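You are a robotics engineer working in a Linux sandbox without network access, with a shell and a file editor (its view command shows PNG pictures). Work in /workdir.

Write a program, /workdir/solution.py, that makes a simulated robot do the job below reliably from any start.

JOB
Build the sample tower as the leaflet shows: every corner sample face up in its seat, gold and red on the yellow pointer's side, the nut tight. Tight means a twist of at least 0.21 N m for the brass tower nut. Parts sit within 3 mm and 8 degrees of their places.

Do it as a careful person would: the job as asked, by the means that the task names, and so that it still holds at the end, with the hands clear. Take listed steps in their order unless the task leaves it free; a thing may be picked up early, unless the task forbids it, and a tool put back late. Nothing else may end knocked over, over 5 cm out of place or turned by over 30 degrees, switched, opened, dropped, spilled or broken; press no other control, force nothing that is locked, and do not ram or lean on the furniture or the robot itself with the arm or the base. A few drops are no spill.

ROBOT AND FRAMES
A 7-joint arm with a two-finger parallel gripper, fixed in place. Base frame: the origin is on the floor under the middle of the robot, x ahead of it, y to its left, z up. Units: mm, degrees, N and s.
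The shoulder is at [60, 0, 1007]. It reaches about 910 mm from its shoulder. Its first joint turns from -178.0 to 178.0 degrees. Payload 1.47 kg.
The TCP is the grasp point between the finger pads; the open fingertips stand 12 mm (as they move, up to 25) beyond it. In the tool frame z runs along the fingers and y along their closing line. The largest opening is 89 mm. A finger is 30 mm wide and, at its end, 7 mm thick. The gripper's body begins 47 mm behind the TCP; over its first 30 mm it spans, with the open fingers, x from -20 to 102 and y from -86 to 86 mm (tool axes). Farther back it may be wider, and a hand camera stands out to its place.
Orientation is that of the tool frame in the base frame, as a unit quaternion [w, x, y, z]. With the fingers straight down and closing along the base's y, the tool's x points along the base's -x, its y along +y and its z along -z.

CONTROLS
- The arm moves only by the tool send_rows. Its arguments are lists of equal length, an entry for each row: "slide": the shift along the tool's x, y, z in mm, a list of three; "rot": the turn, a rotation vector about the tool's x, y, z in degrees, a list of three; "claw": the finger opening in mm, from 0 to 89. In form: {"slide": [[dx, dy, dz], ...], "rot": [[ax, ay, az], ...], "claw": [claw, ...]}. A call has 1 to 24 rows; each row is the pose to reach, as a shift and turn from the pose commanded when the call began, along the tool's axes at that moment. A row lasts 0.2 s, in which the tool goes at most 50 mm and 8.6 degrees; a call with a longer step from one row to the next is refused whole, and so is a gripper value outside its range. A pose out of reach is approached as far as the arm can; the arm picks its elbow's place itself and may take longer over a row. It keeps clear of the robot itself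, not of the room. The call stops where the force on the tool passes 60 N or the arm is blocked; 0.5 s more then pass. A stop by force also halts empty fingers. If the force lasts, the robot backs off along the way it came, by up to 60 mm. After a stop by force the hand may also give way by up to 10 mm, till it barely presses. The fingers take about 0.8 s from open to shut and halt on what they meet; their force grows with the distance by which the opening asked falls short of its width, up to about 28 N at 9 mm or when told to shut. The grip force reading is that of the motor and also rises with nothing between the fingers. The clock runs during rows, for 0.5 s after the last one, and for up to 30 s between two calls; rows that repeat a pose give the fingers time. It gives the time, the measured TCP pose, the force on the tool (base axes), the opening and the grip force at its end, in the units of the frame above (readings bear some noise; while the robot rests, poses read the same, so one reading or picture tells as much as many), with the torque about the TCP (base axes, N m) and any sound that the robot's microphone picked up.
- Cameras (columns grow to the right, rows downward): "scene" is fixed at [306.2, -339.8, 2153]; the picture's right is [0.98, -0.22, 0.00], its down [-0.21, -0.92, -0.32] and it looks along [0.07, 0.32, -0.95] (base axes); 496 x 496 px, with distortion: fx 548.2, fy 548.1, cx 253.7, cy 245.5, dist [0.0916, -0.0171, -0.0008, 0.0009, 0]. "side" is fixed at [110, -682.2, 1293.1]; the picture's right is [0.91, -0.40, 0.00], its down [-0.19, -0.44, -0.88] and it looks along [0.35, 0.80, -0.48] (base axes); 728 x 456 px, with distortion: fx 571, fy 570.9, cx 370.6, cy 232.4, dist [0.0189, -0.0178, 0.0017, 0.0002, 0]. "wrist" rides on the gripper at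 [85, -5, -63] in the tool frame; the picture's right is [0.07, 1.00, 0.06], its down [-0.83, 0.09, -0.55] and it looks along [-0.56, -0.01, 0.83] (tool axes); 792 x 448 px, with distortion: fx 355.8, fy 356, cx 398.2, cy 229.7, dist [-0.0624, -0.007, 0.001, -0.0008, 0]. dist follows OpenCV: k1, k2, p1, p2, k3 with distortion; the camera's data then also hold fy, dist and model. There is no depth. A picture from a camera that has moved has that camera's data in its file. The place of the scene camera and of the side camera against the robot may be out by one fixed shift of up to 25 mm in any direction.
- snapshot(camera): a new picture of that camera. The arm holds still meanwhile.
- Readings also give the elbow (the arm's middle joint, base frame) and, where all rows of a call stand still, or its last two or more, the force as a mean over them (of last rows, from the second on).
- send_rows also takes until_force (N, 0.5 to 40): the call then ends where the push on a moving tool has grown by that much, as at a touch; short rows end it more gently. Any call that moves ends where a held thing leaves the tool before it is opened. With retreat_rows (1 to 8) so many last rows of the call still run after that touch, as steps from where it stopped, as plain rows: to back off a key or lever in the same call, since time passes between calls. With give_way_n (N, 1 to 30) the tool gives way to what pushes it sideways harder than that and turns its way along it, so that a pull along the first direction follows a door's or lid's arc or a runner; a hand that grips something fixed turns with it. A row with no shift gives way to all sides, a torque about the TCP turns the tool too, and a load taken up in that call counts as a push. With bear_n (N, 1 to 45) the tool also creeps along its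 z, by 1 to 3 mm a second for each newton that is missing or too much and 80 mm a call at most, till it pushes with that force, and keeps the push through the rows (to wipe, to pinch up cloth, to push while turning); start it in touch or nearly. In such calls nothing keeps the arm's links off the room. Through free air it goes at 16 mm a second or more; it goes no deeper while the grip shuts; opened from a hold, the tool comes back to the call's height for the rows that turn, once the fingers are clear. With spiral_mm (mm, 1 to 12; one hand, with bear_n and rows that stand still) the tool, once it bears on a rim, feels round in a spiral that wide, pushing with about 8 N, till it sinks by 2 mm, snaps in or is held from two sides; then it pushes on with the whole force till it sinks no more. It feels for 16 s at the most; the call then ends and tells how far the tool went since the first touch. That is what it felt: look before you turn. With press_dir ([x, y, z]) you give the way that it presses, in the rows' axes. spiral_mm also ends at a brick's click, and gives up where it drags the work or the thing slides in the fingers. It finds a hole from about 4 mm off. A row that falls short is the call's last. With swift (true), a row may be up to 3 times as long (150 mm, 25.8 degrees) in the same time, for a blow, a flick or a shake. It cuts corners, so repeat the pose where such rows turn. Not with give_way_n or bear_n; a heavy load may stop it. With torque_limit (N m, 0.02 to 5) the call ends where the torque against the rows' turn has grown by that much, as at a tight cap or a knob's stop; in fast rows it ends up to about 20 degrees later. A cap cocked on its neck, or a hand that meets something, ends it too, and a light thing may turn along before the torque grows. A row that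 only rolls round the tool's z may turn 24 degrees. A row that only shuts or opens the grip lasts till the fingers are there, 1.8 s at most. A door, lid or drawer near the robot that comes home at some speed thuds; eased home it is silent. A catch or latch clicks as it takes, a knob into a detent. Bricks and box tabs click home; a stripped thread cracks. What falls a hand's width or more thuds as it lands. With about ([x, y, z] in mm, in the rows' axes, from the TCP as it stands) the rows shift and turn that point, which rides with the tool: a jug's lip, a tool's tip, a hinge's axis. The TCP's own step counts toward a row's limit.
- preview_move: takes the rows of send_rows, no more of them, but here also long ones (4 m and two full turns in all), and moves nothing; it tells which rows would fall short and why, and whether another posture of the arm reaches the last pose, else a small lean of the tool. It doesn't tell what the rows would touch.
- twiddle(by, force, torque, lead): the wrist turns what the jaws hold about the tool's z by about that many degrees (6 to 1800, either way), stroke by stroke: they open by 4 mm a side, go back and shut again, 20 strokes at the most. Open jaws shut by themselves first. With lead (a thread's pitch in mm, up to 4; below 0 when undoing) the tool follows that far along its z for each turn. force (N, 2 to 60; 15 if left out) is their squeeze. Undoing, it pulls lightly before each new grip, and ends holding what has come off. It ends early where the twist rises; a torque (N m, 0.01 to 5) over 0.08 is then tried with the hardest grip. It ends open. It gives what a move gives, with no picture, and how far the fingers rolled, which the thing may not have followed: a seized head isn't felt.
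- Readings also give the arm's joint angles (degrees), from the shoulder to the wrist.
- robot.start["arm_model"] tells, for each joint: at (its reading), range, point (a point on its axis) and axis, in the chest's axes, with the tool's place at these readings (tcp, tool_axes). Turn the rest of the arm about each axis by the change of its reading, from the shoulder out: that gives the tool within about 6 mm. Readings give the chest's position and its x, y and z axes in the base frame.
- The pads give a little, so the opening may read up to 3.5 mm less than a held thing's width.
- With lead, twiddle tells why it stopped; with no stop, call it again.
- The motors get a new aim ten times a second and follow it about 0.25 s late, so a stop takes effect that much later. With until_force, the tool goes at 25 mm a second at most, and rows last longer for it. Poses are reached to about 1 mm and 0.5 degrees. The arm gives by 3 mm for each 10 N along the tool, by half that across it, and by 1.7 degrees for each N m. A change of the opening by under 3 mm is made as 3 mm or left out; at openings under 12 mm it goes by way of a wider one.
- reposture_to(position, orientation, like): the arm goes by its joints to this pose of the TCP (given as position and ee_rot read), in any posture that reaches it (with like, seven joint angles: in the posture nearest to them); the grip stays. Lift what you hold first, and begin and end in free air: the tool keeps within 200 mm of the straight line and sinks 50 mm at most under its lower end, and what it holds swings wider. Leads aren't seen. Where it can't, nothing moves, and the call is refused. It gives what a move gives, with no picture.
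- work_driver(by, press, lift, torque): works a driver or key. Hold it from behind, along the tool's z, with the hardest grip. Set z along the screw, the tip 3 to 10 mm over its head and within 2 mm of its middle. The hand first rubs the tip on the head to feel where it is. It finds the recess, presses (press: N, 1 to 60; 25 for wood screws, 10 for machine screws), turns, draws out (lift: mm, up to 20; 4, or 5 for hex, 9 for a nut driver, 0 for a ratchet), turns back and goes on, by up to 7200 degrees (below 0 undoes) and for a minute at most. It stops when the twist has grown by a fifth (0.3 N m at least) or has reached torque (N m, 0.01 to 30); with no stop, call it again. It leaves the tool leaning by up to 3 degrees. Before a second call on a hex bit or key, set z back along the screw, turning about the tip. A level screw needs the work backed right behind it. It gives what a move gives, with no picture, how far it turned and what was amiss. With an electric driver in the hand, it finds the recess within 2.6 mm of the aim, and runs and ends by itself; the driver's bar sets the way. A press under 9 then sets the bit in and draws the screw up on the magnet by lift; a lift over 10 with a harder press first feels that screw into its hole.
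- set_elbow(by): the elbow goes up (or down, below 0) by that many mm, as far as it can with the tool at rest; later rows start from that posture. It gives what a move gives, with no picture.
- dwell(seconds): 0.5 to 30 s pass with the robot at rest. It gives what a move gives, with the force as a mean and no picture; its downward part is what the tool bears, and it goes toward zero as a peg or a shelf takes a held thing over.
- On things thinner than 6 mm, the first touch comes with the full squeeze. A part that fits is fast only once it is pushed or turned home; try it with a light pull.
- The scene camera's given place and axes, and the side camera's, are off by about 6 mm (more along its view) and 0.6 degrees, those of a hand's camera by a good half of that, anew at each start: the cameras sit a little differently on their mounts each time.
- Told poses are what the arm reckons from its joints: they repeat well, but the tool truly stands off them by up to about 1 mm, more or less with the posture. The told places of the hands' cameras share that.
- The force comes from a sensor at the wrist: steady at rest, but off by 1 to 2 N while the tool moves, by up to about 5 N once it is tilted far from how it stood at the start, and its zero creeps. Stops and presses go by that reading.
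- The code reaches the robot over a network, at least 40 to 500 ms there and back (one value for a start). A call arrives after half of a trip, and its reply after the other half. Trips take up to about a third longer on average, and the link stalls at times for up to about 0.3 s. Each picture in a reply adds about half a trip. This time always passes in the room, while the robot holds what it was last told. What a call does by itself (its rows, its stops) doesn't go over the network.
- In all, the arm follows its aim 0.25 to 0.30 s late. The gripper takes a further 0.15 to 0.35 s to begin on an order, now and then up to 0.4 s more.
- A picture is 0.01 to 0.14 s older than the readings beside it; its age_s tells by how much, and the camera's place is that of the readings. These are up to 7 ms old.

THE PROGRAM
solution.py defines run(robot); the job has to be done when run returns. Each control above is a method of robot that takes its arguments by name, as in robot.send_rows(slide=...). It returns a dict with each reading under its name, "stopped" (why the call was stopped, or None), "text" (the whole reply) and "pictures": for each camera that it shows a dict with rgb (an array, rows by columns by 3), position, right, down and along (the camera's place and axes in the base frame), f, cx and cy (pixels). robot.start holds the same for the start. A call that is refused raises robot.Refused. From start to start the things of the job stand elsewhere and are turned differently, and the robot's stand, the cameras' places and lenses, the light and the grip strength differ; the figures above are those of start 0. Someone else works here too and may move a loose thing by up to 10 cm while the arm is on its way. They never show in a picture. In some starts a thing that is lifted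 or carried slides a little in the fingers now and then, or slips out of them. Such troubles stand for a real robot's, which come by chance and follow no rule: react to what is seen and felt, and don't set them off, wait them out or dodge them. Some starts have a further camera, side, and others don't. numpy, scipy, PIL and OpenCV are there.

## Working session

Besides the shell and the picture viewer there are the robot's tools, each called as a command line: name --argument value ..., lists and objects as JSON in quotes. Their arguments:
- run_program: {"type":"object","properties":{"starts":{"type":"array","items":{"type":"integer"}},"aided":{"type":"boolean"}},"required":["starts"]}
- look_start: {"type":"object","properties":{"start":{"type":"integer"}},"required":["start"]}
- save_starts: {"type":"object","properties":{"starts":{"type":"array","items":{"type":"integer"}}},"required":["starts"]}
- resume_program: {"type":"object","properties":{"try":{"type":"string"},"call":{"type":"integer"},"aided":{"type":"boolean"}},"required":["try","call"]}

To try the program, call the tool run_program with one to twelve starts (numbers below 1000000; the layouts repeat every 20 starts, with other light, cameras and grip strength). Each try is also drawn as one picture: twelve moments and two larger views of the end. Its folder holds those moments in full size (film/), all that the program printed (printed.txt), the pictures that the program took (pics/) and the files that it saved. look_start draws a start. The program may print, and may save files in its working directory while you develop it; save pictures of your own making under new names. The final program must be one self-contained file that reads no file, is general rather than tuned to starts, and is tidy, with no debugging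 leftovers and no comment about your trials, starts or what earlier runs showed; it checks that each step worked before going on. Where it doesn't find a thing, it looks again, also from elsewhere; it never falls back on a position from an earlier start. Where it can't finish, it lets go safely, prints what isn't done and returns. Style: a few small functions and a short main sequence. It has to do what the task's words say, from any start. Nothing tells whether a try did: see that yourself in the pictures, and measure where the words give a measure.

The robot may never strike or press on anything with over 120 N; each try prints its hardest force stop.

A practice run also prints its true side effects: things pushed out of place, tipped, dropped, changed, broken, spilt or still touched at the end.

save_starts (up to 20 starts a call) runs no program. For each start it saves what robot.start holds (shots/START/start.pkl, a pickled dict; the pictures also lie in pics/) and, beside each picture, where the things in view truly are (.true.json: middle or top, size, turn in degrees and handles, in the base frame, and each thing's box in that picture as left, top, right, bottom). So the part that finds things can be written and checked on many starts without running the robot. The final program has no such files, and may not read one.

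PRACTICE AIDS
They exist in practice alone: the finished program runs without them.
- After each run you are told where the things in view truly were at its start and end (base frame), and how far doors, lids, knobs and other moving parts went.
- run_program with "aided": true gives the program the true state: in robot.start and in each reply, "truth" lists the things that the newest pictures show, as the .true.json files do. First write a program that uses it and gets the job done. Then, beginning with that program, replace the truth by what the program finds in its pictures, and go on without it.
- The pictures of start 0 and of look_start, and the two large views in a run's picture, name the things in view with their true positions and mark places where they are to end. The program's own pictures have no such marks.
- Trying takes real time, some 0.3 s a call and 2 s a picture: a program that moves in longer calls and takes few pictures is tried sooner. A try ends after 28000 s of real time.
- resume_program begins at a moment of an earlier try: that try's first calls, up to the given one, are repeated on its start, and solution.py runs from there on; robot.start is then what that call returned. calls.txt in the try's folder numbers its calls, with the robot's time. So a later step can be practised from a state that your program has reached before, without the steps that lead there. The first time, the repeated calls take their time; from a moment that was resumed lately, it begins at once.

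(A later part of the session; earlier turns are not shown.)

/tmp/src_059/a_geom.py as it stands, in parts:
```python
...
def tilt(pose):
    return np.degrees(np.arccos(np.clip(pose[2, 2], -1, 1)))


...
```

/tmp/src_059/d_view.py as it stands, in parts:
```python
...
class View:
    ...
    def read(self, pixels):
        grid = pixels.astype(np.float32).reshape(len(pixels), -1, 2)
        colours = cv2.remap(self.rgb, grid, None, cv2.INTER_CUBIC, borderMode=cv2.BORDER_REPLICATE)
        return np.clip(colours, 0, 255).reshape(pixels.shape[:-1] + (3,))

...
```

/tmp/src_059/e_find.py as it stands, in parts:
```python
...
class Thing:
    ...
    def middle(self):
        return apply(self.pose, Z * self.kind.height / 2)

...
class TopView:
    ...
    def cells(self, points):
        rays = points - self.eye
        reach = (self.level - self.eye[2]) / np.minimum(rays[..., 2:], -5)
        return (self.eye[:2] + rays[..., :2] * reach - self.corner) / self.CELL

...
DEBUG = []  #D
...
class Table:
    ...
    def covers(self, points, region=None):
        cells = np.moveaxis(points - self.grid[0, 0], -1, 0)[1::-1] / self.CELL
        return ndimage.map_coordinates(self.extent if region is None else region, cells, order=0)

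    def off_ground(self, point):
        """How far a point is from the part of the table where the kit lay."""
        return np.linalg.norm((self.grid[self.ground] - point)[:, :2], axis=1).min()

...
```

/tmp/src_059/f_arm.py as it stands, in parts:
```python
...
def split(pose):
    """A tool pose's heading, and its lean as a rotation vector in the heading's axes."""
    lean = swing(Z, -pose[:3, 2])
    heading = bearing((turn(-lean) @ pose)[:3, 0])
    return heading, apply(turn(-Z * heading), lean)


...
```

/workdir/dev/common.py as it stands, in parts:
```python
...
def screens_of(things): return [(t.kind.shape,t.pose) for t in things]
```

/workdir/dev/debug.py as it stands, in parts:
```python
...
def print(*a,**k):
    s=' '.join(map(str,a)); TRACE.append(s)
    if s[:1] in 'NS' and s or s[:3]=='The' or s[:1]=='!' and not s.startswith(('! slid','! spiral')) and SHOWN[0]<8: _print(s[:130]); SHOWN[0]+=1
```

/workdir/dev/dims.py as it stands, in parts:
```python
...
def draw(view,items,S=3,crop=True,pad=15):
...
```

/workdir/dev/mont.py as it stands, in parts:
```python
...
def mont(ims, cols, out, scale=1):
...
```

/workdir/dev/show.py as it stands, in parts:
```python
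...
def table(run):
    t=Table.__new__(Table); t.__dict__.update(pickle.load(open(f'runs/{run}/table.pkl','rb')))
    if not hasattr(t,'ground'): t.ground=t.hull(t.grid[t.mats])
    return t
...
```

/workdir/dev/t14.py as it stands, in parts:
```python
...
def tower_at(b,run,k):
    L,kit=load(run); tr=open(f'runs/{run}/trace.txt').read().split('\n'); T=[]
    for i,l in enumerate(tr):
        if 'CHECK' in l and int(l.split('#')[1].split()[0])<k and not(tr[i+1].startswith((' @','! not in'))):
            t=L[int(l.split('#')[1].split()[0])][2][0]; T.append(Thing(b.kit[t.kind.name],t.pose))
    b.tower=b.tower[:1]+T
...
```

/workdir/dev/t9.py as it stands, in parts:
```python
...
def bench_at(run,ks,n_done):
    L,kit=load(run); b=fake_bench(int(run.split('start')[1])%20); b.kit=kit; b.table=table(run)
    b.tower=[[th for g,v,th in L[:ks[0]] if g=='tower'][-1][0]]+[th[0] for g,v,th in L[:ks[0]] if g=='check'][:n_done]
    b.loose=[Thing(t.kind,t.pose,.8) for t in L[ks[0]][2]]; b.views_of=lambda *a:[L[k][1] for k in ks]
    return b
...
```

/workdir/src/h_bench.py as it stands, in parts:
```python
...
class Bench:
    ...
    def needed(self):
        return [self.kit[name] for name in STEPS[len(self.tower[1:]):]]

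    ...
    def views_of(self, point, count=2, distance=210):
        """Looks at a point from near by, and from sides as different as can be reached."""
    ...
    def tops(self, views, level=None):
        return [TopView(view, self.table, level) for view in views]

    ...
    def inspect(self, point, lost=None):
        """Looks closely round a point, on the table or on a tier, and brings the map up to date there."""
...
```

run_program --starts '[1200,1201,1202,1206,1207,1209,1211,1213,1214,1216,1218,1219]'

```text
start 1200: the program ran to its end; ended at 1377 s after 573 calls; force stops 0; side effects: none; picture: runs/059_start1200/film.png
truly, at the start (base frame, mm): tower foot middle [438.0, 200.0, 839.0], turned -83.0 degrees; black sleeve middle [199.0, 603.0, 764.0], turned -172.0 degrees; large tier middle [432.0, 577.0, 764.0], turned -173.0 degrees; large gold corner sample middle [446.0, 13.0, 761.0], turned -21.0 degrees; large red corner sample middle [589.0, 95.0, 761.0], turned -135.0 degrees; large blue corner sample middle [362.0, -15.0, 761.0], turned -25.0 degrees; large white corner sample middle [525.0, 53.0, 761.0], turned -31.0 degrees; black sleeve middle [179.0, 507.0, 764.0], turned 48.0 degrees; medium tier middle [276.0, 345.0, 764.0], turned -160.0 degrees; medium gold corner sample middle [632.0, -72.0, 761.0], turned -80.0 degrees; medium red corner sample middle [406.0, -124.0, 761.0], turned -28.0 degrees; medium blue corner sample middle [535.0, -75.0, 761.0], turned 174.0 degrees; medium white corner sample middle [473.0, -84.0, 761.0], turned -27.0 degrees; black sleeve middle [247.0, 457.0, 764.0], turned -169.0 degrees; small tier middle [449.0, 380.0, 764.0], turned 8.0 degrees; small gold corner sample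 middle [562.0, -212.0, 760.0], turned -103.0 degrees
truly, at the end (base frame, mm): tower foot middle [440.0, 198.0, 839.0], turned -84.0 degrees; black sleeve middle [455.0, 199.0, 818.0], turned 134.0 degrees; large tier middle [454.0, 199.0, 795.0], turned -174.0 degrees; large gold corner sample middle [407.0, 239.0, 798.0], turned -84.0 degrees; large red corner sample middle [415.0, 151.0, 798.0], turned 6.0 degrees; large blue corner sample middle [502.0, 161.0, 798.0], turned 96.0 degrees; large white corner sample middle [494.0, 247.0, 798.0], turned -174.0 degrees; black sleeve middle [455.0, 199.0, 864.0], turned -9.0 degrees; medium tier middle [454.0, 199.0, 841.0], turned -177.0 degrees; medium gold corner sample middle [417.0, 232.0, 843.0], turned -86.0 degrees; medium red corner sample middle [421.0, 163.0, 843.0], turned 3.0 degrees; medium blue corner sample middle [492.0, 167.0, 843.0], turned 93.0 degrees; medium white corner sample middle [488.0, 236.0, 843.0], turned -177.0 degrees; black sleeve middle [454.0, 200.0, 772.0], turned 152.0 degrees; small tier middle [454.0, 199.0, 886.0], turned 4.0 degrees; small gold corner sample middle [426.0, 224.0, 888.0], turned -86.0 degrees
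! second look large gold sample @195
The tower is built and the nut is tight.
wall 1339 cpu 72

start 1201: the program ran to its end; ended at 2539 s after 1052 calls; force stops 0; side effects: none; picture: runs/059_start1201/film.png
truly, at the start (base frame, mm): tower foot middle [418.0, 158.0, 838.0], turned -63.0 degrees; black sleeve middle [198.0, 588.0, 759.0], turned -118.0 degrees; large tier middle [434.0, 528.0, 759.0], turned 85.0 degrees; large gold corner sample middle [388.0, -37.0, 757.0], turned 152.0 degrees; large red corner sample middle [581.0, 34.0, 757.0], turned 1.0 degrees; large blue corner sample middle [487.0, 17.0, 757.0], turned -56.0 degrees; large white corner sample middle [303.0, -8.0, 757.0], turned 146.0 degrees; black sleeve middle [208.0, 524.0, 759.0], turned 36.0 degrees; medium tier middle [267.0, 357.0, 759.0], turned 98.0 degrees; medium gold corner sample middle [357.0, -131.0, 756.0], turned -39.0 degrees; medium red corner sample middle [557.0, -78.0, 756.0], turned 8.0 degrees; medium blue corner sample middle [501.0, -139.0, 756.0], turned -51.0 degrees; medium white corner sample middle [427.0, -123.0, 756.0], turned -39.0 degrees; black sleeve middle [205.0, 466.0, 759.0], turned 122.0 degrees; small tier middle [434.0, 353.0, 759.0], turned 155.0 degrees; small gold corner sample middle [451.0, -202.0, 756.0], turned -71.0 degrees
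truly, at the end (base frame, mm): tower foot middle [417.0, 158.0, 838.0], turned -63.0 degrees; black sleeve middle [430.0, 165.0, 864.0], turned -161.0 degrees; large tier middle [430.0, 165.0, 793.0], turned 25.0 degrees; large gold corner sample middle [369.0, 187.0, 796.0], turned -65.0 degrees; large red corner sample middle [408.0, 104.0, 796.0], turned 25.0 degrees; large blue corner sample middle [491.0, 143.0, 796.0], turned 115.0 degrees; large white corner sample middle [452.0, 225.0, 796.0], turned -153.0 degrees; black sleeve middle [431.0, 165.0, 769.0], turned -12.0 degrees; medium tier middle [430.0, 165.0, 840.0], turned 25.0 degrees; medium gold corner sample middle [381.0, 182.0, 843.0], turned -65.0 degrees; medium red corner sample middle [412.0, 116.0, 843.0], turned 25.0 degrees; medium blue corner sample middle [479.0, 148.0, 843.0], turned 115.0 degrees; medium white corner sample middle [448.0, 213.0, 843.0], turned -155.0 degrees; black sleeve middle [430.0, 165.0, 816.0], turned 72.0 degrees; small tier middle [430.0, 165.0, 888.0], turned 118.0 degrees; small gold corner sample middle [391.0, 177.0, 890.0], turned -62.0 degrees
! 564.10 medium tier : the medium tier was not lifted [266. 364. 824.] 0.00 @243
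! 736.60 medium blue sample : the arm did not get where it should (stopped in row 13: the held thing [505. -46. 814.] 46.80 @322
! overview for medium blue sample @353
! weak medium blue sample at [512.7 -47.2 754.8] tilt 12.28 0.63 @380
! overview for medium blue sample @418
! weak medium blue sample at [512.9 -47.3 755.2] tilt 12.45 0.63 @471
! 1121.10 medium blue sample : the medium blue sample is no longer where it was [488. -50. 817.] 71.80 @474
! weak medium blue sample at [512.4 -47.6 756.1] tilt 12.44 0.63 @496
The tower is built and the nut is tight.
wall 2116 cpu 231

start 1202: the program ran to its end; ended at 1602 s after 607 calls; force stops 0; side effects: none; picture: runs/059_start1202/film.png
truly, at the start (base frame, mm): tower foot middle [545.0, 250.0, 847.0], turned -178.0 degrees; black sleeve middle [477.0, 682.0, 769.0], turned 6.0 degrees; large tier middle [655.0, 591.0, 769.0], turned 86.0 degrees; large gold corner sample middle [618.0, 32.0, 765.0], turned -47.0 degrees; large red corner sample middle [540.0, 49.0, 765.0], turned -29.0 degrees; large blue corner sample middle [445.0, 4.0, 765.0], turned 123.0 degrees; large white corner sample middle [686.0, 23.0, 765.0], turned -97.0 degrees; black sleeve middle [577.0, 486.0, 769.0], turned -50.0 degrees; medium tier middle [476.0, 428.0, 769.0], turned 89.0 degrees; medium gold corner sample middle [617.0, -66.0, 765.0], turned -77.0 degrees; medium red corner sample middle [456.0, -95.0, 765.0], turned 146.0 degrees; medium blue corner sample middle [676.0, -113.0, 765.0], turned 159.0 degrees; medium white corner sample middle [525.0, -109.0, 765.0], turned 121.0 degrees; black sleeve middle [474.0, 524.0, 769.0], turned 28.0 degrees; small tier middle [683.0, 428.0, 769.0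], turned -176.0 degrees; small gold corner sample middle [463.0, -212.0, 764.0], turned 149.0 degrees
truly, at the end (base frame, mm): tower foot middle [544.0, 250.0, 847.0], turned -178.0 degrees; black sleeve middle [545.0, 235.0, 873.0], turned -21.0 degrees; large tier middle [545.0, 235.0, 801.0], turned 2.0 degrees; large gold corner sample middle [589.0, 283.0, 804.0], turned -178.0 degrees; large red corner sample middle [497.0, 280.0, 804.0], turned -89.0 degrees; large blue corner sample middle [501.0, 188.0, 804.0], turned 2.0 degrees; large white corner sample middle [592.0, 191.0, 804.0], turned 91.0 degrees; black sleeve middle [544.0, 235.0, 825.0], turned -65.0 degrees; medium tier middle [544.0, 235.0, 849.0], turned 3.0 degrees; medium gold corner sample middle [579.0, 274.0, 852.0], turned -178.0 degrees; medium red corner sample middle [505.0, 270.0, 852.0], turned -87.0 degrees; medium blue corner sample middle [510.0, 196.0, 852.0], turned 3.0 degrees; medium white corner sample middle [584.0, 201.0, 852.0], turned 93.0 degrees; black sleeve middle [544.0, 235.0, 777.0], turned 29.0 degrees; small tier middle [544.0, 235.0, 897.0], turned 95.0 degrees; small gold corner sample middle [570.0, 266.0, 899.0], turned -176.0 degrees
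! regrasp large tier 0.00 0.00 [581.9 594.  757.4] [ 0.  0. 38.] @75
! regrasp small white sample 16.07 0.00 [ 557.9 -102.   757.4] [ 0.  0. 38.] @426
The tower is built and the nut is tight.
wall 1518 cpu 92

start 1206: the program ran to its end; ended at 1457 s after 616 calls; force stops 0; side effects: none; picture: runs/059_start1206/film.png
truly, at the start (base frame, mm): tower foot middle [629.0, 26.0, 829.0], turned 76.0 degrees; black sleeve middle [496.0, 499.0, 753.0], turned -136.0 degrees; large tier middle [688.0, 388.0, 753.0], turned 84.0 degrees; large gold corner sample middle [591.0, -117.0, 750.0], turned 10.0 degrees; large red corner sample middle [633.0, -189.0, 750.0], turned 58.0 degrees; large blue corner sample middle [496.0, -130.0, 750.0], turned 126.0 degrees; large white corner sample middle [445.0, -75.0, 750.0], turned -56.0 degrees; black sleeve middle [481.0, 467.0, 753.0], turned 135.0 degrees; medium tier middle [500.0, 260.0, 753.0], turned 85.0 degrees; medium gold corner sample middle [549.0, -259.0, 750.0], turned -66.0 degrees; medium red corner sample middle [621.0, -294.0, 750.0], turned -78.0 degrees; medium blue corner sample middle [373.0, -171.0, 750.0], turned 73.0 degrees; medium white corner sample middle [478.0, -222.0, 750.0], turned -101.0 degrees; black sleeve middle [559.0, 355.0, 753.0], turned 5.0 degrees; small tier middle [698.0, 226.0, 753.0], turned 85.0 degrees; small gold corner sample middle [579.0, -362.0, 749.0], turned -135.0 degrees
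truly, at the end (base frame, mm): tower foot middle [556.0, 56.0, 829.0], turned 77.0 degrees; black sleeve middle [541.0, 60.0, 854.0], turned -180.0 degrees; large tier middle [542.0, 60.0, 785.0], turned 78.0 degrees; large gold corner sample middle [576.0, 7.0, 788.0], turned 78.0 degrees; large red corner sample middle [595.0, 94.0, 788.0], turned 168.0 degrees; large blue corner sample middle [508.0, 112.0, 788.0], turned -103.0 degrees; large white corner sample middle [489.0, 26.0, 788.0], turned -12.0 degrees; black sleeve middle [541.0, 59.0, 808.0], turned 123.0 degrees; medium tier middle [542.0, 60.0, 831.0], turned 77.0 degrees; medium gold corner sample middle [569.0, 17.0, 834.0], turned 77.0 degrees; medium red corner sample middle [585.0, 86.0, 834.0], turned 167.0 degrees; medium blue corner sample middle [515.0, 102.0, 834.0], turned -103.0 degrees; medium white corner sample middle [499.0, 33.0, 834.0], turned -13.0 degrees; black sleeve middle [541.0, 60.0, 762.0], turned -24.0 degrees; small tier middle [542.0, 60.0, 877.0], turned -14.0 degrees; small gold corner sample middle [563.0, 27.0, 879.0], turned 76.0 degrees
! tower search [-77.8  10.9   0.    0.    0.    0.6] 0.84 @60
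! not there small white sample [806.4  58.  749.7] @426
! overview for small white sample @426
The tower is built and the nut is tight.
wall 1360 cpu 78

start 1207: the program ran to its end; ended at 1458 s after 647 calls; force stops 0; side effects: none; picture: runs/059_start1207/film.png
truly, at the start (base frame, mm): tower foot middle [385.0, 195.0, 835.0], turned -91.0 degrees; black sleeve middle [184.0, 596.0, 753.0], turned -171.0 degrees; large tier middle [403.0, 551.0, 762.0], turned 104.0 degrees; large gold corner sample middle [509.0, 52.0, 760.0], turned 133.0 degrees; large red corner sample middle [439.0, 39.0, 760.0], turned 142.0 degrees; large blue corner sample middle [314.0, 28.0, 760.0], turned 155.0 degrees; large white corner sample middle [377.0, 13.0, 760.0], turned 111.0 degrees; black sleeve middle [213.0, 512.0, 762.0], turned -157.0 degrees; medium tier middle [280.0, 344.0, 762.0], turned 108.0 degrees; medium gold corner sample middle [399.0, -85.0, 759.0], turned 128.0 degrees; medium red corner sample middle [355.0, -86.0, 759.0], turned -51.0 degrees; medium blue corner sample middle [477.0, -53.0, 759.0], turned -38.0 degrees; medium white corner sample middle [555.0, -42.0, 759.0], turned -46.0 degrees; black sleeve middle [211.0, 453.0, 762.0], turned 95.0 degrees; small tier middle [477.0, 401.0, 762.0], turned 107.0 degrees; small gold corner sample middle [296.0, -225.0, 752.0], turned 24.0 degrees
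truly, at the end (base frame, mm): tower foot middle [385.0, 195.0, 835.0], turned -91.0 degrees; black sleeve middle [398.0, 194.0, 859.0], turned 143.0 degrees; large tier middle [399.0, 195.0, 792.0], turned 179.0 degrees; large gold corner sample middle [356.0, 238.0, 795.0], turned -91.0 degrees; large red corner sample middle [356.0, 153.0, 795.0], turned -1.0 degrees; large blue corner sample middle [440.0, 152.0, 795.0], turned 90.0 degrees; large white corner sample middle [443.0, 236.0, 795.0], turned 179.0 degrees; black sleeve middle [398.0, 195.0, 815.0], turned 141.0 degrees; medium tier middle [399.0, 195.0, 837.0], turned 89.0 degrees; medium gold corner sample middle [365.0, 230.0, 839.0], turned -92.0 degrees; medium red corner sample middle [364.0, 161.0, 839.0], turned 0.0 degrees; medium blue corner sample middle [432.0, 161.0, 839.0], turned 89.0 degrees; medium white corner sample middle [433.0, 229.0, 839.0], turned 178.0 degrees; black sleeve middle [399.0, 195.0, 770.0], turned 65.0 degrees; small tier middle [399.0, 195.0, 881.0], turned 89.0 degrees; small gold corner sample middle [373.0, 222.0, 883.0], turned -90.0 degrees
! yield sleeve 74.18 [ 0.2 -0.8] @72
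! 480.40 sleeve : the fingers met something beside the sleeve [219. 515. 796.] 36.80 @224
! 521.00 sleeve : the fingers met something beside the sleeve [206. 513. 789.] 30.10 @241
! 560.80 sleeve : the fingers met something beside the sleeve [207. 512. 790.] 30.10 @261
The tower is built and the nut is tight.
wall 1516 cpu 116

start 1209: the program ran to its end; ended at 4362 s after 1727 calls; force stops 0; side effects: none; picture: runs/059_start1209/film.png
truly, at the start (base frame, mm): tower foot middle [484.0, 231.0, 841.0], turned 8.0 degrees; black sleeve middle [199.0, 609.0, 767.0], turned 70.0 degrees; large tier middle [394.0, 589.0, 767.0], turned 102.0 degrees; large gold corner sample middle [512.0, 66.0, 763.0], turned -50.0 degrees; large red corner sample middle [581.0, 110.0, 763.0], turned -157.0 degrees; large blue corner sample middle [432.0, 52.0, 763.0], turned -40.0 degrees; large white corner sample middle [343.0, 12.0, 763.0], turned 134.0 degrees; black sleeve middle [184.0, 560.0, 767.0], turned 163.0 degrees; medium tier middle [220.0, 385.0, 767.0], turned -70.0 degrees; medium gold corner sample middle [364.0, -99.0, 763.0], turned 74.0 degrees; medium red corner sample middle [439.0, -105.0, 763.0], turned 110.0 degrees; medium blue corner sample middle [542.0, -90.0, 763.0], turned -54.0 degrees; medium white corner sample middle [608.0, -26.0, 763.0], turned -32.0 degrees; black sleeve middle [210.0, 486.0, 767.0], turned -123.0 degrees; small tier middle [459.0, 431.0, 767.0], turned 105.0 degrees; small gold corner sample middle [544.0, -164.0, 762.0], turned 32.0 degrees
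truly, at the end (base frame, mm): tower foot middle [484.0, 233.0, 841.0], turned 8.0 degrees; black sleeve middle [629.0, 311.0, 757.0], turned 111.0 degrees; large tier middle [482.0, 247.0, 797.0], turned 96.0 degrees; large gold corner sample middle [442.0, 198.0, 800.0], turned 6.0 degrees; large red corner sample middle [530.0, 208.0, 800.0], turned 96.0 degrees; large blue corner sample middle [521.0, 295.0, 800.0], turned -174.0 degrees; large white corner sample middle [433.0, 286.0, 800.0], turned -83.0 degrees; black sleeve middle [481.0, 247.0, 820.0], turned 104.0 degrees; medium tier middle [482.0, 246.0, 843.0], turned -84.0 degrees; medium gold corner sample middle [450.0, 207.0, 846.0], turned 5.0 degrees; medium red corner sample middle [520.0, 215.0, 846.0], turned 95.0 degrees; medium blue corner sample middle [514.0, 285.0, 846.0], turned -175.0 degrees; medium white corner sample middle [443.0, 279.0, 846.0], turned -84.0 degrees; black sleeve middle [482.0, 247.0, 774.0], turned -160.0 degrees; small tier middle [459.0, 431.0, 767.0], turned 105.0 degrees; small gold corner sample middle [544.0, -164.0, 762.0], turned 32.0 degrees
! 145.40 sleeve : the arm did not get where it should (stopped in row 16: the held thing [ 460.  314. 1003.] 0.00 @63
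! 589.60 large gold sample : the large gold sample is no longer where it was [494.  51. 820.] 82.90 @238
! not there large gold sample [512.2  65.8 763.5] @253
! not there sleeve [629.7 312.  757.4] @441
! not there sleeve [554.8 313.  768.8] @447
! overview for sleeve @447
! not there sleeve [629.5 311.8 757.5] @468
! not there sleeve [605.2 389.1 764.1] @472
Stopped: the sleeve could not be put in its place
Not done: sleeve, small tier, small white sample, small blue sample, small red sample, small gold sample, header, nut, tightening 
wall 2910 cpu 506

start 1211: the program ran to its end; ended at 1486 s after 611 calls; force stops 0; side effects: none; picture: runs/059_start1211/film.png
truly, at the start (base frame, mm): tower foot middle [596.0, 203.0, 823.0], turned -103.0 degrees; black sleeve middle [397.0, 604.0, 741.0], turned 160.0 degrees; large tier middle [664.0, 530.0, 751.0], turned 71.0 degrees; large gold corner sample middle [521.0, 46.0, 747.0], turned 137.0 degrees; large red corner sample middle [707.0, 52.0, 747.0], turned 176.0 degrees; large blue corner sample middle [632.0, 26.0, 747.0], turned -16.0 degrees; large white corner sample middle [433.0, 29.0, 747.0], turned 151.0 degrees; black sleeve middle [582.0, 447.0, 751.0], turned 6.0 degrees; medium tier middle [462.0, 439.0, 751.0], turned -21.0 degrees; medium gold corner sample middle [596.0, -98.0, 747.0], turned 10.0 degrees; medium red corner sample middle [682.0, -126.0, 747.0], turned 99.0 degrees; medium blue corner sample middle [494.0, -67.0, 747.0], turned 143.0 degrees; medium white corner sample middle [436.0, -87.0, 747.0], turned 80.0 degrees; black sleeve middle [452.0, 580.0, 751.0], turned 3.0 degrees; small tier middle [643.0, 372.0, 751.0], turned -18.0 degrees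; small gold corner sample middle [422.0, -197.0, 746.0], turned -93.0 degrees
truly, at the end (base frame, mm): tower foot middle [597.0, 204.0, 823.0], turned -103.0 degrees; black sleeve middle [611.0, 201.0, 848.0], turned 117.0 degrees; large tier middle [611.0, 200.0, 781.0], turned 77.0 degrees; large gold corner sample middle [579.0, 251.0, 783.0], turned -104.0 degrees; large red corner sample middle [559.0, 168.0, 783.0], turned -12.0 degrees; large blue corner sample middle [643.0, 149.0, 783.0], turned 77.0 degrees; large white corner sample middle [662.0, 233.0, 783.0], turned 167.0 degrees; black sleeve middle [611.0, 201.0, 803.0], turned -8.0 degrees; medium tier middle [610.0, 201.0, 825.0], turned -12.0 degrees; medium gold corner sample middle [584.0, 242.0, 828.0], turned -102.0 degrees; medium red corner sample middle [569.0, 174.0, 828.0], turned -12.0 degrees; medium blue corner sample middle [637.0, 160.0, 828.0], turned 77.0 degrees; medium white corner sample middle [651.0, 227.0, 828.0], turned 169.0 degrees; black sleeve middle [610.0, 201.0, 758.0], turned -35.0 degrees; small tier middle [611.0, 200.0, 870.0], turned -15.0 degrees; small gold corner sample middle [592.0, 233.0, 872.0], turned -104.0 degrees
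The tower is built and the nut is tight.
wall 1494 cpu 83

start 1213: the program ran to its end; ended at 1294 s after 588 calls; force stops 0; side effects: none; picture: runs/059_start1213/film.png
truly, at the start (base frame, mm): tower foot middle [465.0, 246.0, 828.0], turned -75.0 degrees; black sleeve middle [182.0, 603.0, 752.0], turned 145.0 degrees; large tier middle [455.0, 606.0, 752.0], turned 113.0 degrees; large gold corner sample middle [498.0, 107.0, 749.0], turned -52.0 degrees; large red corner sample middle [651.0, 108.0, 749.0], turned -179.0 degrees; large blue corner sample middle [576.0, 107.0, 749.0], turned -20.0 degrees; large white corner sample middle [405.0, 70.0, 749.0], turned 111.0 degrees; black sleeve middle [200.0, 553.0, 752.0], turned -4.0 degrees; medium tier middle [316.0, 393.0, 752.0], turned -151.0 degrees; medium gold corner sample middle [433.0, -72.0, 749.0], turned -90.0 degrees; medium red corner sample middle [664.0, -6.0, 749.0], turned -73.0 degrees; medium blue corner sample middle [512.0, -12.0, 749.0], turned -36.0 degrees; medium white corner sample middle [593.0, -47.0, 749.0], turned -75.0 degrees; black sleeve middle [231.0, 515.0, 752.0], turned -161.0 degrees; small tier middle [481.0, 428.0, 752.0], turned -90.0 degrees; small gold corner sample middle [381.0, -135.0, 748.0], turned -50.0 degrees
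truly, at the end (base frame, mm): tower foot middle [463.0, 246.0, 828.0], turned -75.0 degrees; black sleeve middle [477.0, 249.0, 853.0], turned 54.0 degrees; large tier middle [477.0, 249.0, 783.0], turned 105.0 degrees; large gold corner sample middle [423.0, 281.0, 786.0], turned -75.0 degrees; large red corner sample middle [446.0, 195.0, 786.0], turned 15.0 degrees; large blue corner sample middle [531.0, 218.0, 786.0], turned 105.0 degrees; large white corner sample middle [509.0, 303.0, 786.0], turned -165.0 degrees; black sleeve middle [477.0, 249.0, 807.0], turned -49.0 degrees; medium tier middle [477.0, 250.0, 830.0], turned -167.0 degrees; medium gold corner sample middle [434.0, 276.0, 832.0], turned -76.0 degrees; medium red corner sample middle [451.0, 207.0, 832.0], turned 14.0 degrees; medium blue corner sample middle [520.0, 224.0, 832.0], turned 103.0 degrees; medium white corner sample middle [504.0, 293.0, 832.0], turned -167.0 degrees; black sleeve middle [476.0, 250.0, 760.0], turned 169.0 degrees; small tier middle [477.0, 250.0, 876.0], turned -166.0 degrees; small gold corner sample middle [444.0, 271.0, 878.0], turned -77.0 degrees
! not there small white sample [661.8 494.3 748. ] @395
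! overview for small white sample @395
The tower is built and the nut is tight.
wall 1339 cpu 104

start 1214: the program ran to its end; ended at 1299 s after 598 calls; force stops 0; side effects: none; picture: runs/059_start1214/film.png
truly, at the start (base frame, mm): tower foot middle [482.0, 39.0, 826.0], turned -81.0 degrees; black sleeve middle [286.0, 473.0, 742.0], turned 94.0 degrees; large tier middle [534.0, 433.0, 752.0], turned -80.0 degrees; large gold corner sample middle [422.0, -137.0, 749.0], turned 124.0 degrees; large red corner sample middle [600.0, -73.0, 749.0], turned -26.0 degrees; large blue corner sample middle [366.0, -150.0, 749.0], turned -82.0 degrees; large white corner sample middle [517.0, -146.0, 749.0], turned -79.0 degrees; black sleeve middle [350.0, 417.0, 752.0], turned -29.0 degrees; medium tier middle [384.0, 249.0, 752.0], turned -86.0 degrees; medium gold corner sample middle [360.0, -240.0, 748.0], turned -162.0 degrees; medium red corner sample middle [453.0, -253.0, 748.0], turned -53.0 degrees; medium blue corner sample middle [528.0, -248.0, 748.0], turned -42.0 degrees; medium white corner sample middle [587.0, -234.0, 748.0], turned 18.0 degrees; black sleeve middle [316.0, 384.0, 752.0], turned -21.0 degrees; small tier middle [539.0, 226.0, 752.0], turned -117.0 degrees; small gold corner sample middle [329.0, -390.0, 746.0], turned -88.0 degrees
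truly, at the end (base frame, mm): tower foot middle [482.0, 38.0, 826.0], turned -81.0 degrees; black sleeve middle [496.0, 40.0, 759.0], turned 13.0 degrees; large tier middle [496.0, 41.0, 782.0], turned -80.0 degrees; large gold corner sample middle [446.0, 77.0, 785.0], turned -80.0 degrees; large red corner sample middle [461.0, -10.0, 785.0], turned 9.0 degrees; large blue corner sample middle [547.0, 5.0, 785.0], turned 99.0 degrees; large white corner sample middle [532.0, 91.0, 785.0], turned -171.0 degrees; black sleeve middle [496.0, 41.0, 851.0], turned -97.0 degrees; medium tier middle [496.0, 41.0, 828.0], turned -83.0 degrees; medium gold corner sample middle [456.0, 71.0, 830.0], turned -83.0 degrees; medium red corner sample middle [465.0, 1.0, 830.0], turned 7.0 degrees; medium blue corner sample middle [535.0, 10.0, 830.0], turned 97.0 degrees; medium white corner sample middle [527.0, 80.0, 830.0], turned -173.0 degrees; black sleeve middle [496.0, 40.0, 805.0], turned -71.0 degrees; small tier middle [496.0, 41.0, 873.0], turned -172.0 degrees; small gold corner sample middle [465.0, 64.0, 875.0], turned -83.0 degrees
The tower is built and the nut is tight.
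wall 1381 cpu 80

start 1216: the program ran to its end; ended at 1390 s after 608 calls; force stops 0; side effects: none; picture: runs/059_start1216/film.png
truly, at the start (base frame, mm): tower foot middle [472.0, 335.0, 832.0], turned 16.0 degrees; black sleeve middle [244.0, 762.0, 759.0], turned -139.0 degrees; large tier middle [464.0, 752.0, 759.0], turned -112.0 degrees; large gold corner sample middle [529.0, 156.0, 756.0], turned 134.0 degrees; large red corner sample middle [619.0, 231.0, 756.0], turned -103.0 degrees; large blue corner sample middle [380.0, 121.0, 756.0], turned -171.0 degrees; large white corner sample middle [448.0, 137.0, 756.0], turned 129.0 degrees; black sleeve middle [244.0, 675.0, 759.0], turned -42.0 degrees; medium tier middle [307.0, 537.0, 759.0], turned -94.0 degrees; medium gold corner sample middle [435.0, 26.0, 755.0], turned 112.0 degrees; medium red corner sample middle [508.0, 50.0, 755.0], turned -8.0 degrees; medium blue corner sample middle [556.0, 58.0, 755.0], turned 178.0 degrees; medium white corner sample middle [625.0, 92.0, 755.0], turned -178.0 degrees; black sleeve middle [406.0, 518.0, 759.0], turned 92.0 degrees; small tier middle [496.0, 567.0, 759.0], turned -97.0 degrees; small gold corner sample middle [418.0, -87.0, 755.0], turned 76.0 degrees
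truly, at the end (base frame, mm): tower foot middle [475.0, 340.0, 832.0], turned 11.0 degrees; black sleeve middle [473.0, 352.0, 766.0], turned -172.0 degrees; large tier middle [473.0, 353.0, 789.0], turned -80.0 degrees; large gold corner sample middle [438.0, 303.0, 792.0], turned 11.0 degrees; large red corner sample middle [522.0, 319.0, 792.0], turned 101.0 degrees; large blue corner sample middle [508.0, 403.0, 792.0], turned -170.0 degrees; large white corner sample middle [423.0, 388.0, 792.0], turned -79.0 degrees; black sleeve middle [473.0, 354.0, 811.0], turned -75.0 degrees; medium tier middle [472.0, 353.0, 833.0], turned -169.0 degrees; medium gold corner sample middle [445.0, 312.0, 836.0], turned 12.0 degrees; medium red corner sample middle [513.0, 326.0, 836.0], turned 101.0 degrees; medium blue corner sample middle [500.0, 393.0, 836.0], turned -169.0 degrees; medium white corner sample middle [431.0, 380.0, 836.0], turned -79.0 degrees; black sleeve middle [472.0, 353.0, 856.0], turned 74.0 degrees; small tier middle [472.0, 353.0, 878.0], turned -169.0 degrees; small gold corner sample middle [451.0, 322.0, 880.0], turned 11.0 degrees
! regrasp large tier 0.00 0.00 [462.1 738.  747.8] [ 0.  0. 38.] @86
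The tower is built and the nut is tight.
wall 1362 cpu 86

start 1218: the program ran to its end; ended at 1349 s after 608 calls; force stops 0; side effects: none; picture: runs/059_start1218/film.png
truly, at the start (base frame, mm): tower foot middle [448.0, 163.0, 837.0], turned 72.0 degrees; black sleeve middle [178.0, 507.0, 762.0], turned -143.0 degrees; large tier middle [412.0, 551.0, 762.0], turned 77.0 degrees; large gold corner sample middle [403.0, -9.0, 759.0], turned -43.0 degrees; large red corner sample middle [566.0, -76.0, 759.0], turned 82.0 degrees; large blue corner sample middle [298.0, -68.0, 759.0], turned 150.0 degrees; large white corner sample middle [479.0, -34.0, 759.0], turned -88.0 degrees; black sleeve middle [295.0, 441.0, 762.0], turned -143.0 degrees; medium tier middle [267.0, 322.0, 762.0], turned 100.0 degrees; medium gold corner sample middle [576.0, -192.0, 758.0], turned -102.0 degrees; medium red corner sample middle [485.0, -115.0, 758.0], turned 118.0 degrees; medium blue corner sample middle [401.0, -143.0, 758.0], turned 131.0 degrees; medium white corner sample middle [352.0, -149.0, 758.0], turned -37.0 degrees; black sleeve middle [247.0, 415.0, 762.0], turned -66.0 degrees; small tier middle [466.0, 352.0, 762.0], turned 12.0 degrees; small gold corner sample middle [413.0, -279.0, 758.0], turned 131.0 degrees
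truly, at the end (base frame, mm): tower foot middle [447.0, 164.0, 837.0], turned 72.0 degrees; black sleeve middle [435.0, 168.0, 861.0], turned 170.0 degrees; large tier middle [434.0, 168.0, 793.0], turned -18.0 degrees; large gold corner sample middle [463.0, 113.0, 795.0], turned 72.0 degrees; large red corner sample middle [489.0, 196.0, 795.0], turned 163.0 degrees; large blue corner sample middle [405.0, 223.0, 795.0], turned -108.0 degrees; large white corner sample middle [379.0, 139.0, 795.0], turned -17.0 degrees; black sleeve middle [434.0, 168.0, 816.0], turned -175.0 degrees; medium tier middle [434.0, 168.0, 838.0], turned 73.0 degrees; medium gold corner sample middle [457.0, 124.0, 841.0], turned 73.0 degrees; medium red corner sample middle [478.0, 191.0, 841.0], turned 163.0 degrees; medium blue corner sample middle [411.0, 212.0, 841.0], turned -108.0 degrees; medium white corner sample middle [389.0, 145.0, 841.0], turned -17.0 degrees; black sleeve middle [433.0, 168.0, 770.0], turned -99.0 degrees; small tier middle [434.0, 168.0, 884.0], turned -18.0 degrees; small gold corner sample middle [452.0, 133.0, 886.0], turned 72.0 degrees
The tower is built and the nut is tight.
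wall 1323 cpu 71

start 1219: the program ran to its end; ended at 1599 s after 755 calls; force stops 0; side effects: none; picture: runs/059_start1219/film.png
truly, at the start (base frame, mm): tower foot middle [549.0, 231.0, 828.0], turned -67.0 degrees; black sleeve middle [293.0, 659.0, 752.0], turned 167.0 degrees; large tier middle [533.0, 606.0, 752.0], turned -177.0 degrees; large gold corner sample middle [439.0, 30.0, 749.0], turned -40.0 degrees; large red corner sample middle [710.0, 72.0, 746.0], turned 17.0 degrees; large blue corner sample middle [579.0, 67.0, 749.0], turned 20.0 degrees; large white corner sample middle [493.0, 31.0, 749.0], turned 153.0 degrees; black sleeve middle [294.0, 478.0, 752.0], turned 25.0 degrees; medium tier middle [436.0, 418.0, 752.0], turned 7.0 degrees; medium gold corner sample middle [447.0, -84.0, 748.0], turned -69.0 degrees; medium red corner sample middle [661.0, -14.0, 748.0], turned 32.0 degrees; medium blue corner sample middle [504.0, -62.0, 748.0], turned 162.0 degrees; medium white corner sample middle [578.0, -70.0, 748.0], turned 148.0 degrees; black sleeve middle [302.0, 429.0, 752.0], turned 11.0 degrees; small tier middle [572.0, 431.0, 752.0], turned 95.0 degrees; small gold corner sample middle [607.0, -135.0, 748.0], turned 117.0 degrees
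truly, at the end (base frame, mm): tower foot middle [548.0, 230.0, 828.0], turned -67.0 degrees; black sleeve middle [561.0, 236.0, 760.0], turned 115.0 degrees; large tier middle [561.0, 236.0, 783.0], turned 113.0 degrees; large gold corner sample middle [502.0, 260.0, 786.0], turned -66.0 degrees; large red corner sample middle [538.0, 178.0, 786.0], turned 23.0 degrees; large blue corner sample middle [619.0, 213.0, 786.0], turned 113.0 degrees; large white corner sample middle [585.0, 294.0, 786.0], turned -157.0 degrees; black sleeve middle [561.0, 236.0, 853.0], turned -136.0 degrees; medium tier middle [561.0, 236.0, 830.0], turned 22.0 degrees; medium gold corner sample middle [514.0, 256.0, 832.0], turned -67.0 degrees; medium red corner sample middle [541.0, 190.0, 832.0], turned 22.0 degrees; medium blue corner sample middle [607.0, 216.0, 832.0], turned 113.0 degrees; medium white corner sample middle [581.0, 282.0, 832.0], turned -158.0 degrees; black sleeve middle [562.0, 235.0, 806.0], turned -26.0 degrees; small tier middle [561.0, 236.0, 876.0], turned 20.0 degrees; small gold corner sample middle [525.0, 252.0, 878.0], turned -69.0 degrees
! 378.10 large gold sample : the large gold sample was not lifted [422.  45. 803.] 58.90 @192
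! 411.30 large gold sample : the large gold sample is no longer where it was [425.  47. 803.] 83.50 @212
! not there large gold sample [442.   32.3 749.3] @225
! 779.00 sleeve : the arm did not get where it should (stopped in row 10: the held thing [452. 389. 951.] 0.00 @411
! regrasp sleeve 90.00 0.00 [389.9 377.9 740.6] [ 0.  0. 38.] @429
! 829.00 sleeve : the arm did not get where it should (stopped in row 7: the held thing  [367. 388. 862.] 0.00 @436
! 880.70 sleeve : the arm did not get where it should (stopped in row 19: the held thing [526. 409. 990.] 0.00 @462
! overview for sleeve @491
The tower is built and the nut is tight.
wall 1629 cpu 105
```

```bash
cd /workdir; grep -n "62[0-9]\.[0-9]* *31[0-9]\|^! [0-9]" runs/059_start1209/trace.txt | cut -c1-170 | head -70
```

```text
11:! 145.40 sleeve : the arm did not get where it should (stopped in row 16: the held thing [ 460.  314. 1003.] 0.00 @63
98:! 589.60 large gold sample : the large gold sample is no longer where it was [494.  51. 820.] 82.90 @238
207: inspect [629.7 312.  757.4] 8 / 8 #158 @441
208:! not there sleeve [629.7 312.  757.4] @441
212: inspect [629.5 311.8 757.5] 8 / 8 #162 @468
213:! not there sleeve [629.5 311.8 757.5] @468
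219: inspect [629.9 311.7 757.6] 8 / 8 #170 @489
220:! not there sleeve [629.9 311.7 757.6] @489
234: inspect [629.5 311.8 757.7] 8 / 8 #188 @564
235:! not there sleeve [629.5 311.8 757.7] @564
250:! 1492.60 sleeve : the sleeve was not found [551. 552. 980.] 88.70 @618
256: inspect [629.8 311.9 757.1] 8 / 8 #213 @657
257:! not there sleeve [629.8 311.9 757.1] @657
270: inspect [629.7 311.9 757.7] 8 / 8 #231 @725
271:! not there sleeve [629.7 311.9 757.7] @725
292:! 1961.50 sleeve : the sleeve was not found [527. 464. 944.] 88.70 @801
298: inspect [629.6 311.9 757.7] 8 / 8 #262 @841
299:! not there sleeve [629.6 311.9 757.7] @841
314: inspect [629.6 311.7 757.7] 8 / 8 #282 @928
315:! not there sleeve [629.6 311.7 757.7] @928
334:! 2456.80 sleeve : the sleeve was not found [250. 106. 908.] 88.70 @995
340: inspect [629.9 311.9 757. ] 8 / 8 #311 @1031
341:! not there sleeve [629.9 311.9 757. ] @1031
356: inspect [629.6 312.  757.8] 8 / 8 #331 @1106
357:! not there sleeve [629.6 312.  757.8] @1106
376:! 2918.10 sleeve : the sleeve was not found [168. 231. 858.] 88.70 @1172
382: inspect [629.6 311.8 757.7] 8 / 8 #360 @1210
383:! not there sleeve [629.6 311.8 757.7] @1210
398: inspect [629.5 311.6 758.5] 8 / 8 #380 @1291
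399:! not there sleeve [629.5 311.6 758.5] @1291
418:! 3403.90 sleeve : the sleeve was not found [323. 248. 864.] 88.70 @1358
424: inspect [629.4 311.9 758.3] 8 / 8 #409 @1398
425:! not there sleeve [629.4 311.9 758.3] @1398
442: inspect [629.7 311.9 757.3] 8 / 8 #431 @1488
443:! not there sleeve [629.7 311.9 757.3] @1488
458:! 3875.90 sleeve : the sleeve was not found [566. 302. 909.] 88.70 @1544
464: inspect [629.5 311.6 758.5] 8 / 8 #456 @1584
465:! not there sleeve [629.5 311.6 758.5] @1584
480: inspect [629.5 311.7 758.6] 8 / 8 #476 @1663
481:! not there sleeve [629.5 311.7 758.6] @1663
496:! 4338.60 sleeve : the sleeve was not found [210. 145. 876.] 88.70 @1718
```

```bash
cd /workdir && cat > dev/t46.py <<'EOF'
exec(open('/workdir/dev/t14.py').read().split("\nif __name__")[0])
run='059_start1209'; ims=[]
for ks in ((157,158),(161,162),(169,170)):
    b=bench_at(run,ks,0); tower_at(b,run,ks[0]); kind=b.needed[0]; b.loose=[t for t in b.loose if t.kind is not kind]
    p=np.array((629.5,311.7,757.5)); print(kind.name,b.table.level,b.table.off_ground(p),b.table.covers(p[None]))
    b.inspect(p,kind)
    C=[t for t in DEBUG if np.linalg.norm(t.middle-p)<40]
    print([(t.kind.name,t.middle.round(),round(tilt(t.pose)),round(t.score,2)) for t in C])
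    for v,top in zip(b.views_of(),b.tops(b.views_of())):
        ims.append(sq(draw(v,screens_of(C[:1])),500))
        c=top.cells(p[None])[0].astype(int); w=lambda a:cv2.resize(np.ascontiguousarray(a[c[1]-40:c[1]+40,c[0]-40:c[0]+40]),(250,250),interpolation=0)
        im=np.hstack([w(top.rgb[...,::-1].clip(0,255)*(0.4+0.6*top.valid[...,None])),np.dstack([w(top.masks['black'])*255]*3)]).astype(np.uint8); ims.append(sq(im,500))
mont(ims,4,'v/a.png')
EOF
python3 dev/t46.py
```

```text
sleeve 755.2297249757202 55.830188966185624 [ True]
 inspect [629.5 311.7 757.5] 8 / 8 
[('sleeve', array([638., 308., 764.]), 0, np.float64(0.37)), ('sleeve', array([637., 308., 766.]), 90, np.float64(0.36)), ('nut', array([644., 333., 762.]), 0, np.float64(0.34)), ('nut', array([645., 333., 764.]), 90, np.float64(0.34)), ('nut', array([643., 331., 762.]), 0, np.float64(0.33)), ('sleeve', array([650., 338., 763.]), 0, np.float64(0.3)), ('sleeve', array([651., 339., 766.]), 90, np.float64(0.35)), ('nut', array([644., 304., 763.]), 0, np.float64(0.31)), ('nut', array([639., 302., 778.]), 90, np.float64(0.3)), ('nut', array([648., 311., 766.]), 180, np.float64(0.31)), ('nut', array([622., 324., 762.]), 90, np.float64(0.37)), ('small white sample', array([633., 322., 766.]), 0, np.float64(0.39))]
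sleeve 755.2297249757202 55.830188966185624 [ True]
 inspect [629.5 311.7 757.5] 8 / 8 
[('sleeve', array([651., 338., 759.]), 0, np.float64(0.32)), ('sleeve', array([642., 333., 765.]), 90, np.float64(0.41)), ('nut', array([639., 309., 768.]), 0, np.float64(0.31)), ('nut', array([639., 303., 776.]), 90, np.float64(0.32)), ('nut', array([648., 311., 765.]), 180, np.float64(0.29)), ('small white sample', array([633., 325., 768.]), 0, np.float64(0.39)), ('sleeve', array([641., 309., 774.]), 0, np.float64(0.34)), ('sleeve', array([639., 309., 776.]), 90, np.float64(0.34)), ('nut', array([642., 334., 762.]), 0, np.float64(0.32)), ('nut', array([643., 338., 771.]), 90, np.float64(0.31)), ('nut', array([642., 332., 761.]), 0, np.float64(0.34))]
sleeve 755.2297249757202 55.830188966185624 [ True]
 inspect [629.5 311.7 757.5] 8 / 8 
[('sleeve', array([639., 308., 766.]), 0, np.float64(0.33)), ('sleeve', array([638., 306., 768.]), 90, np.float64(0.38)), ('sleeve', array([650., 338., 762.]), 0, np.float64(0.3)), ('sleeve', array([650., 338., 766.]), 90, np.float64(0.33)), ('nut', array([643., 312., 767.]), 0, np.float64(0.33)), ('nut', array([649., 311., 766.]), 180, np.float64(0.31)), ('nut', array([642., 305., 771.]), 90, np.float64(0.34)), ('small white sample', array([636., 318., 755.]), 0, np.float64(0.42))]
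```

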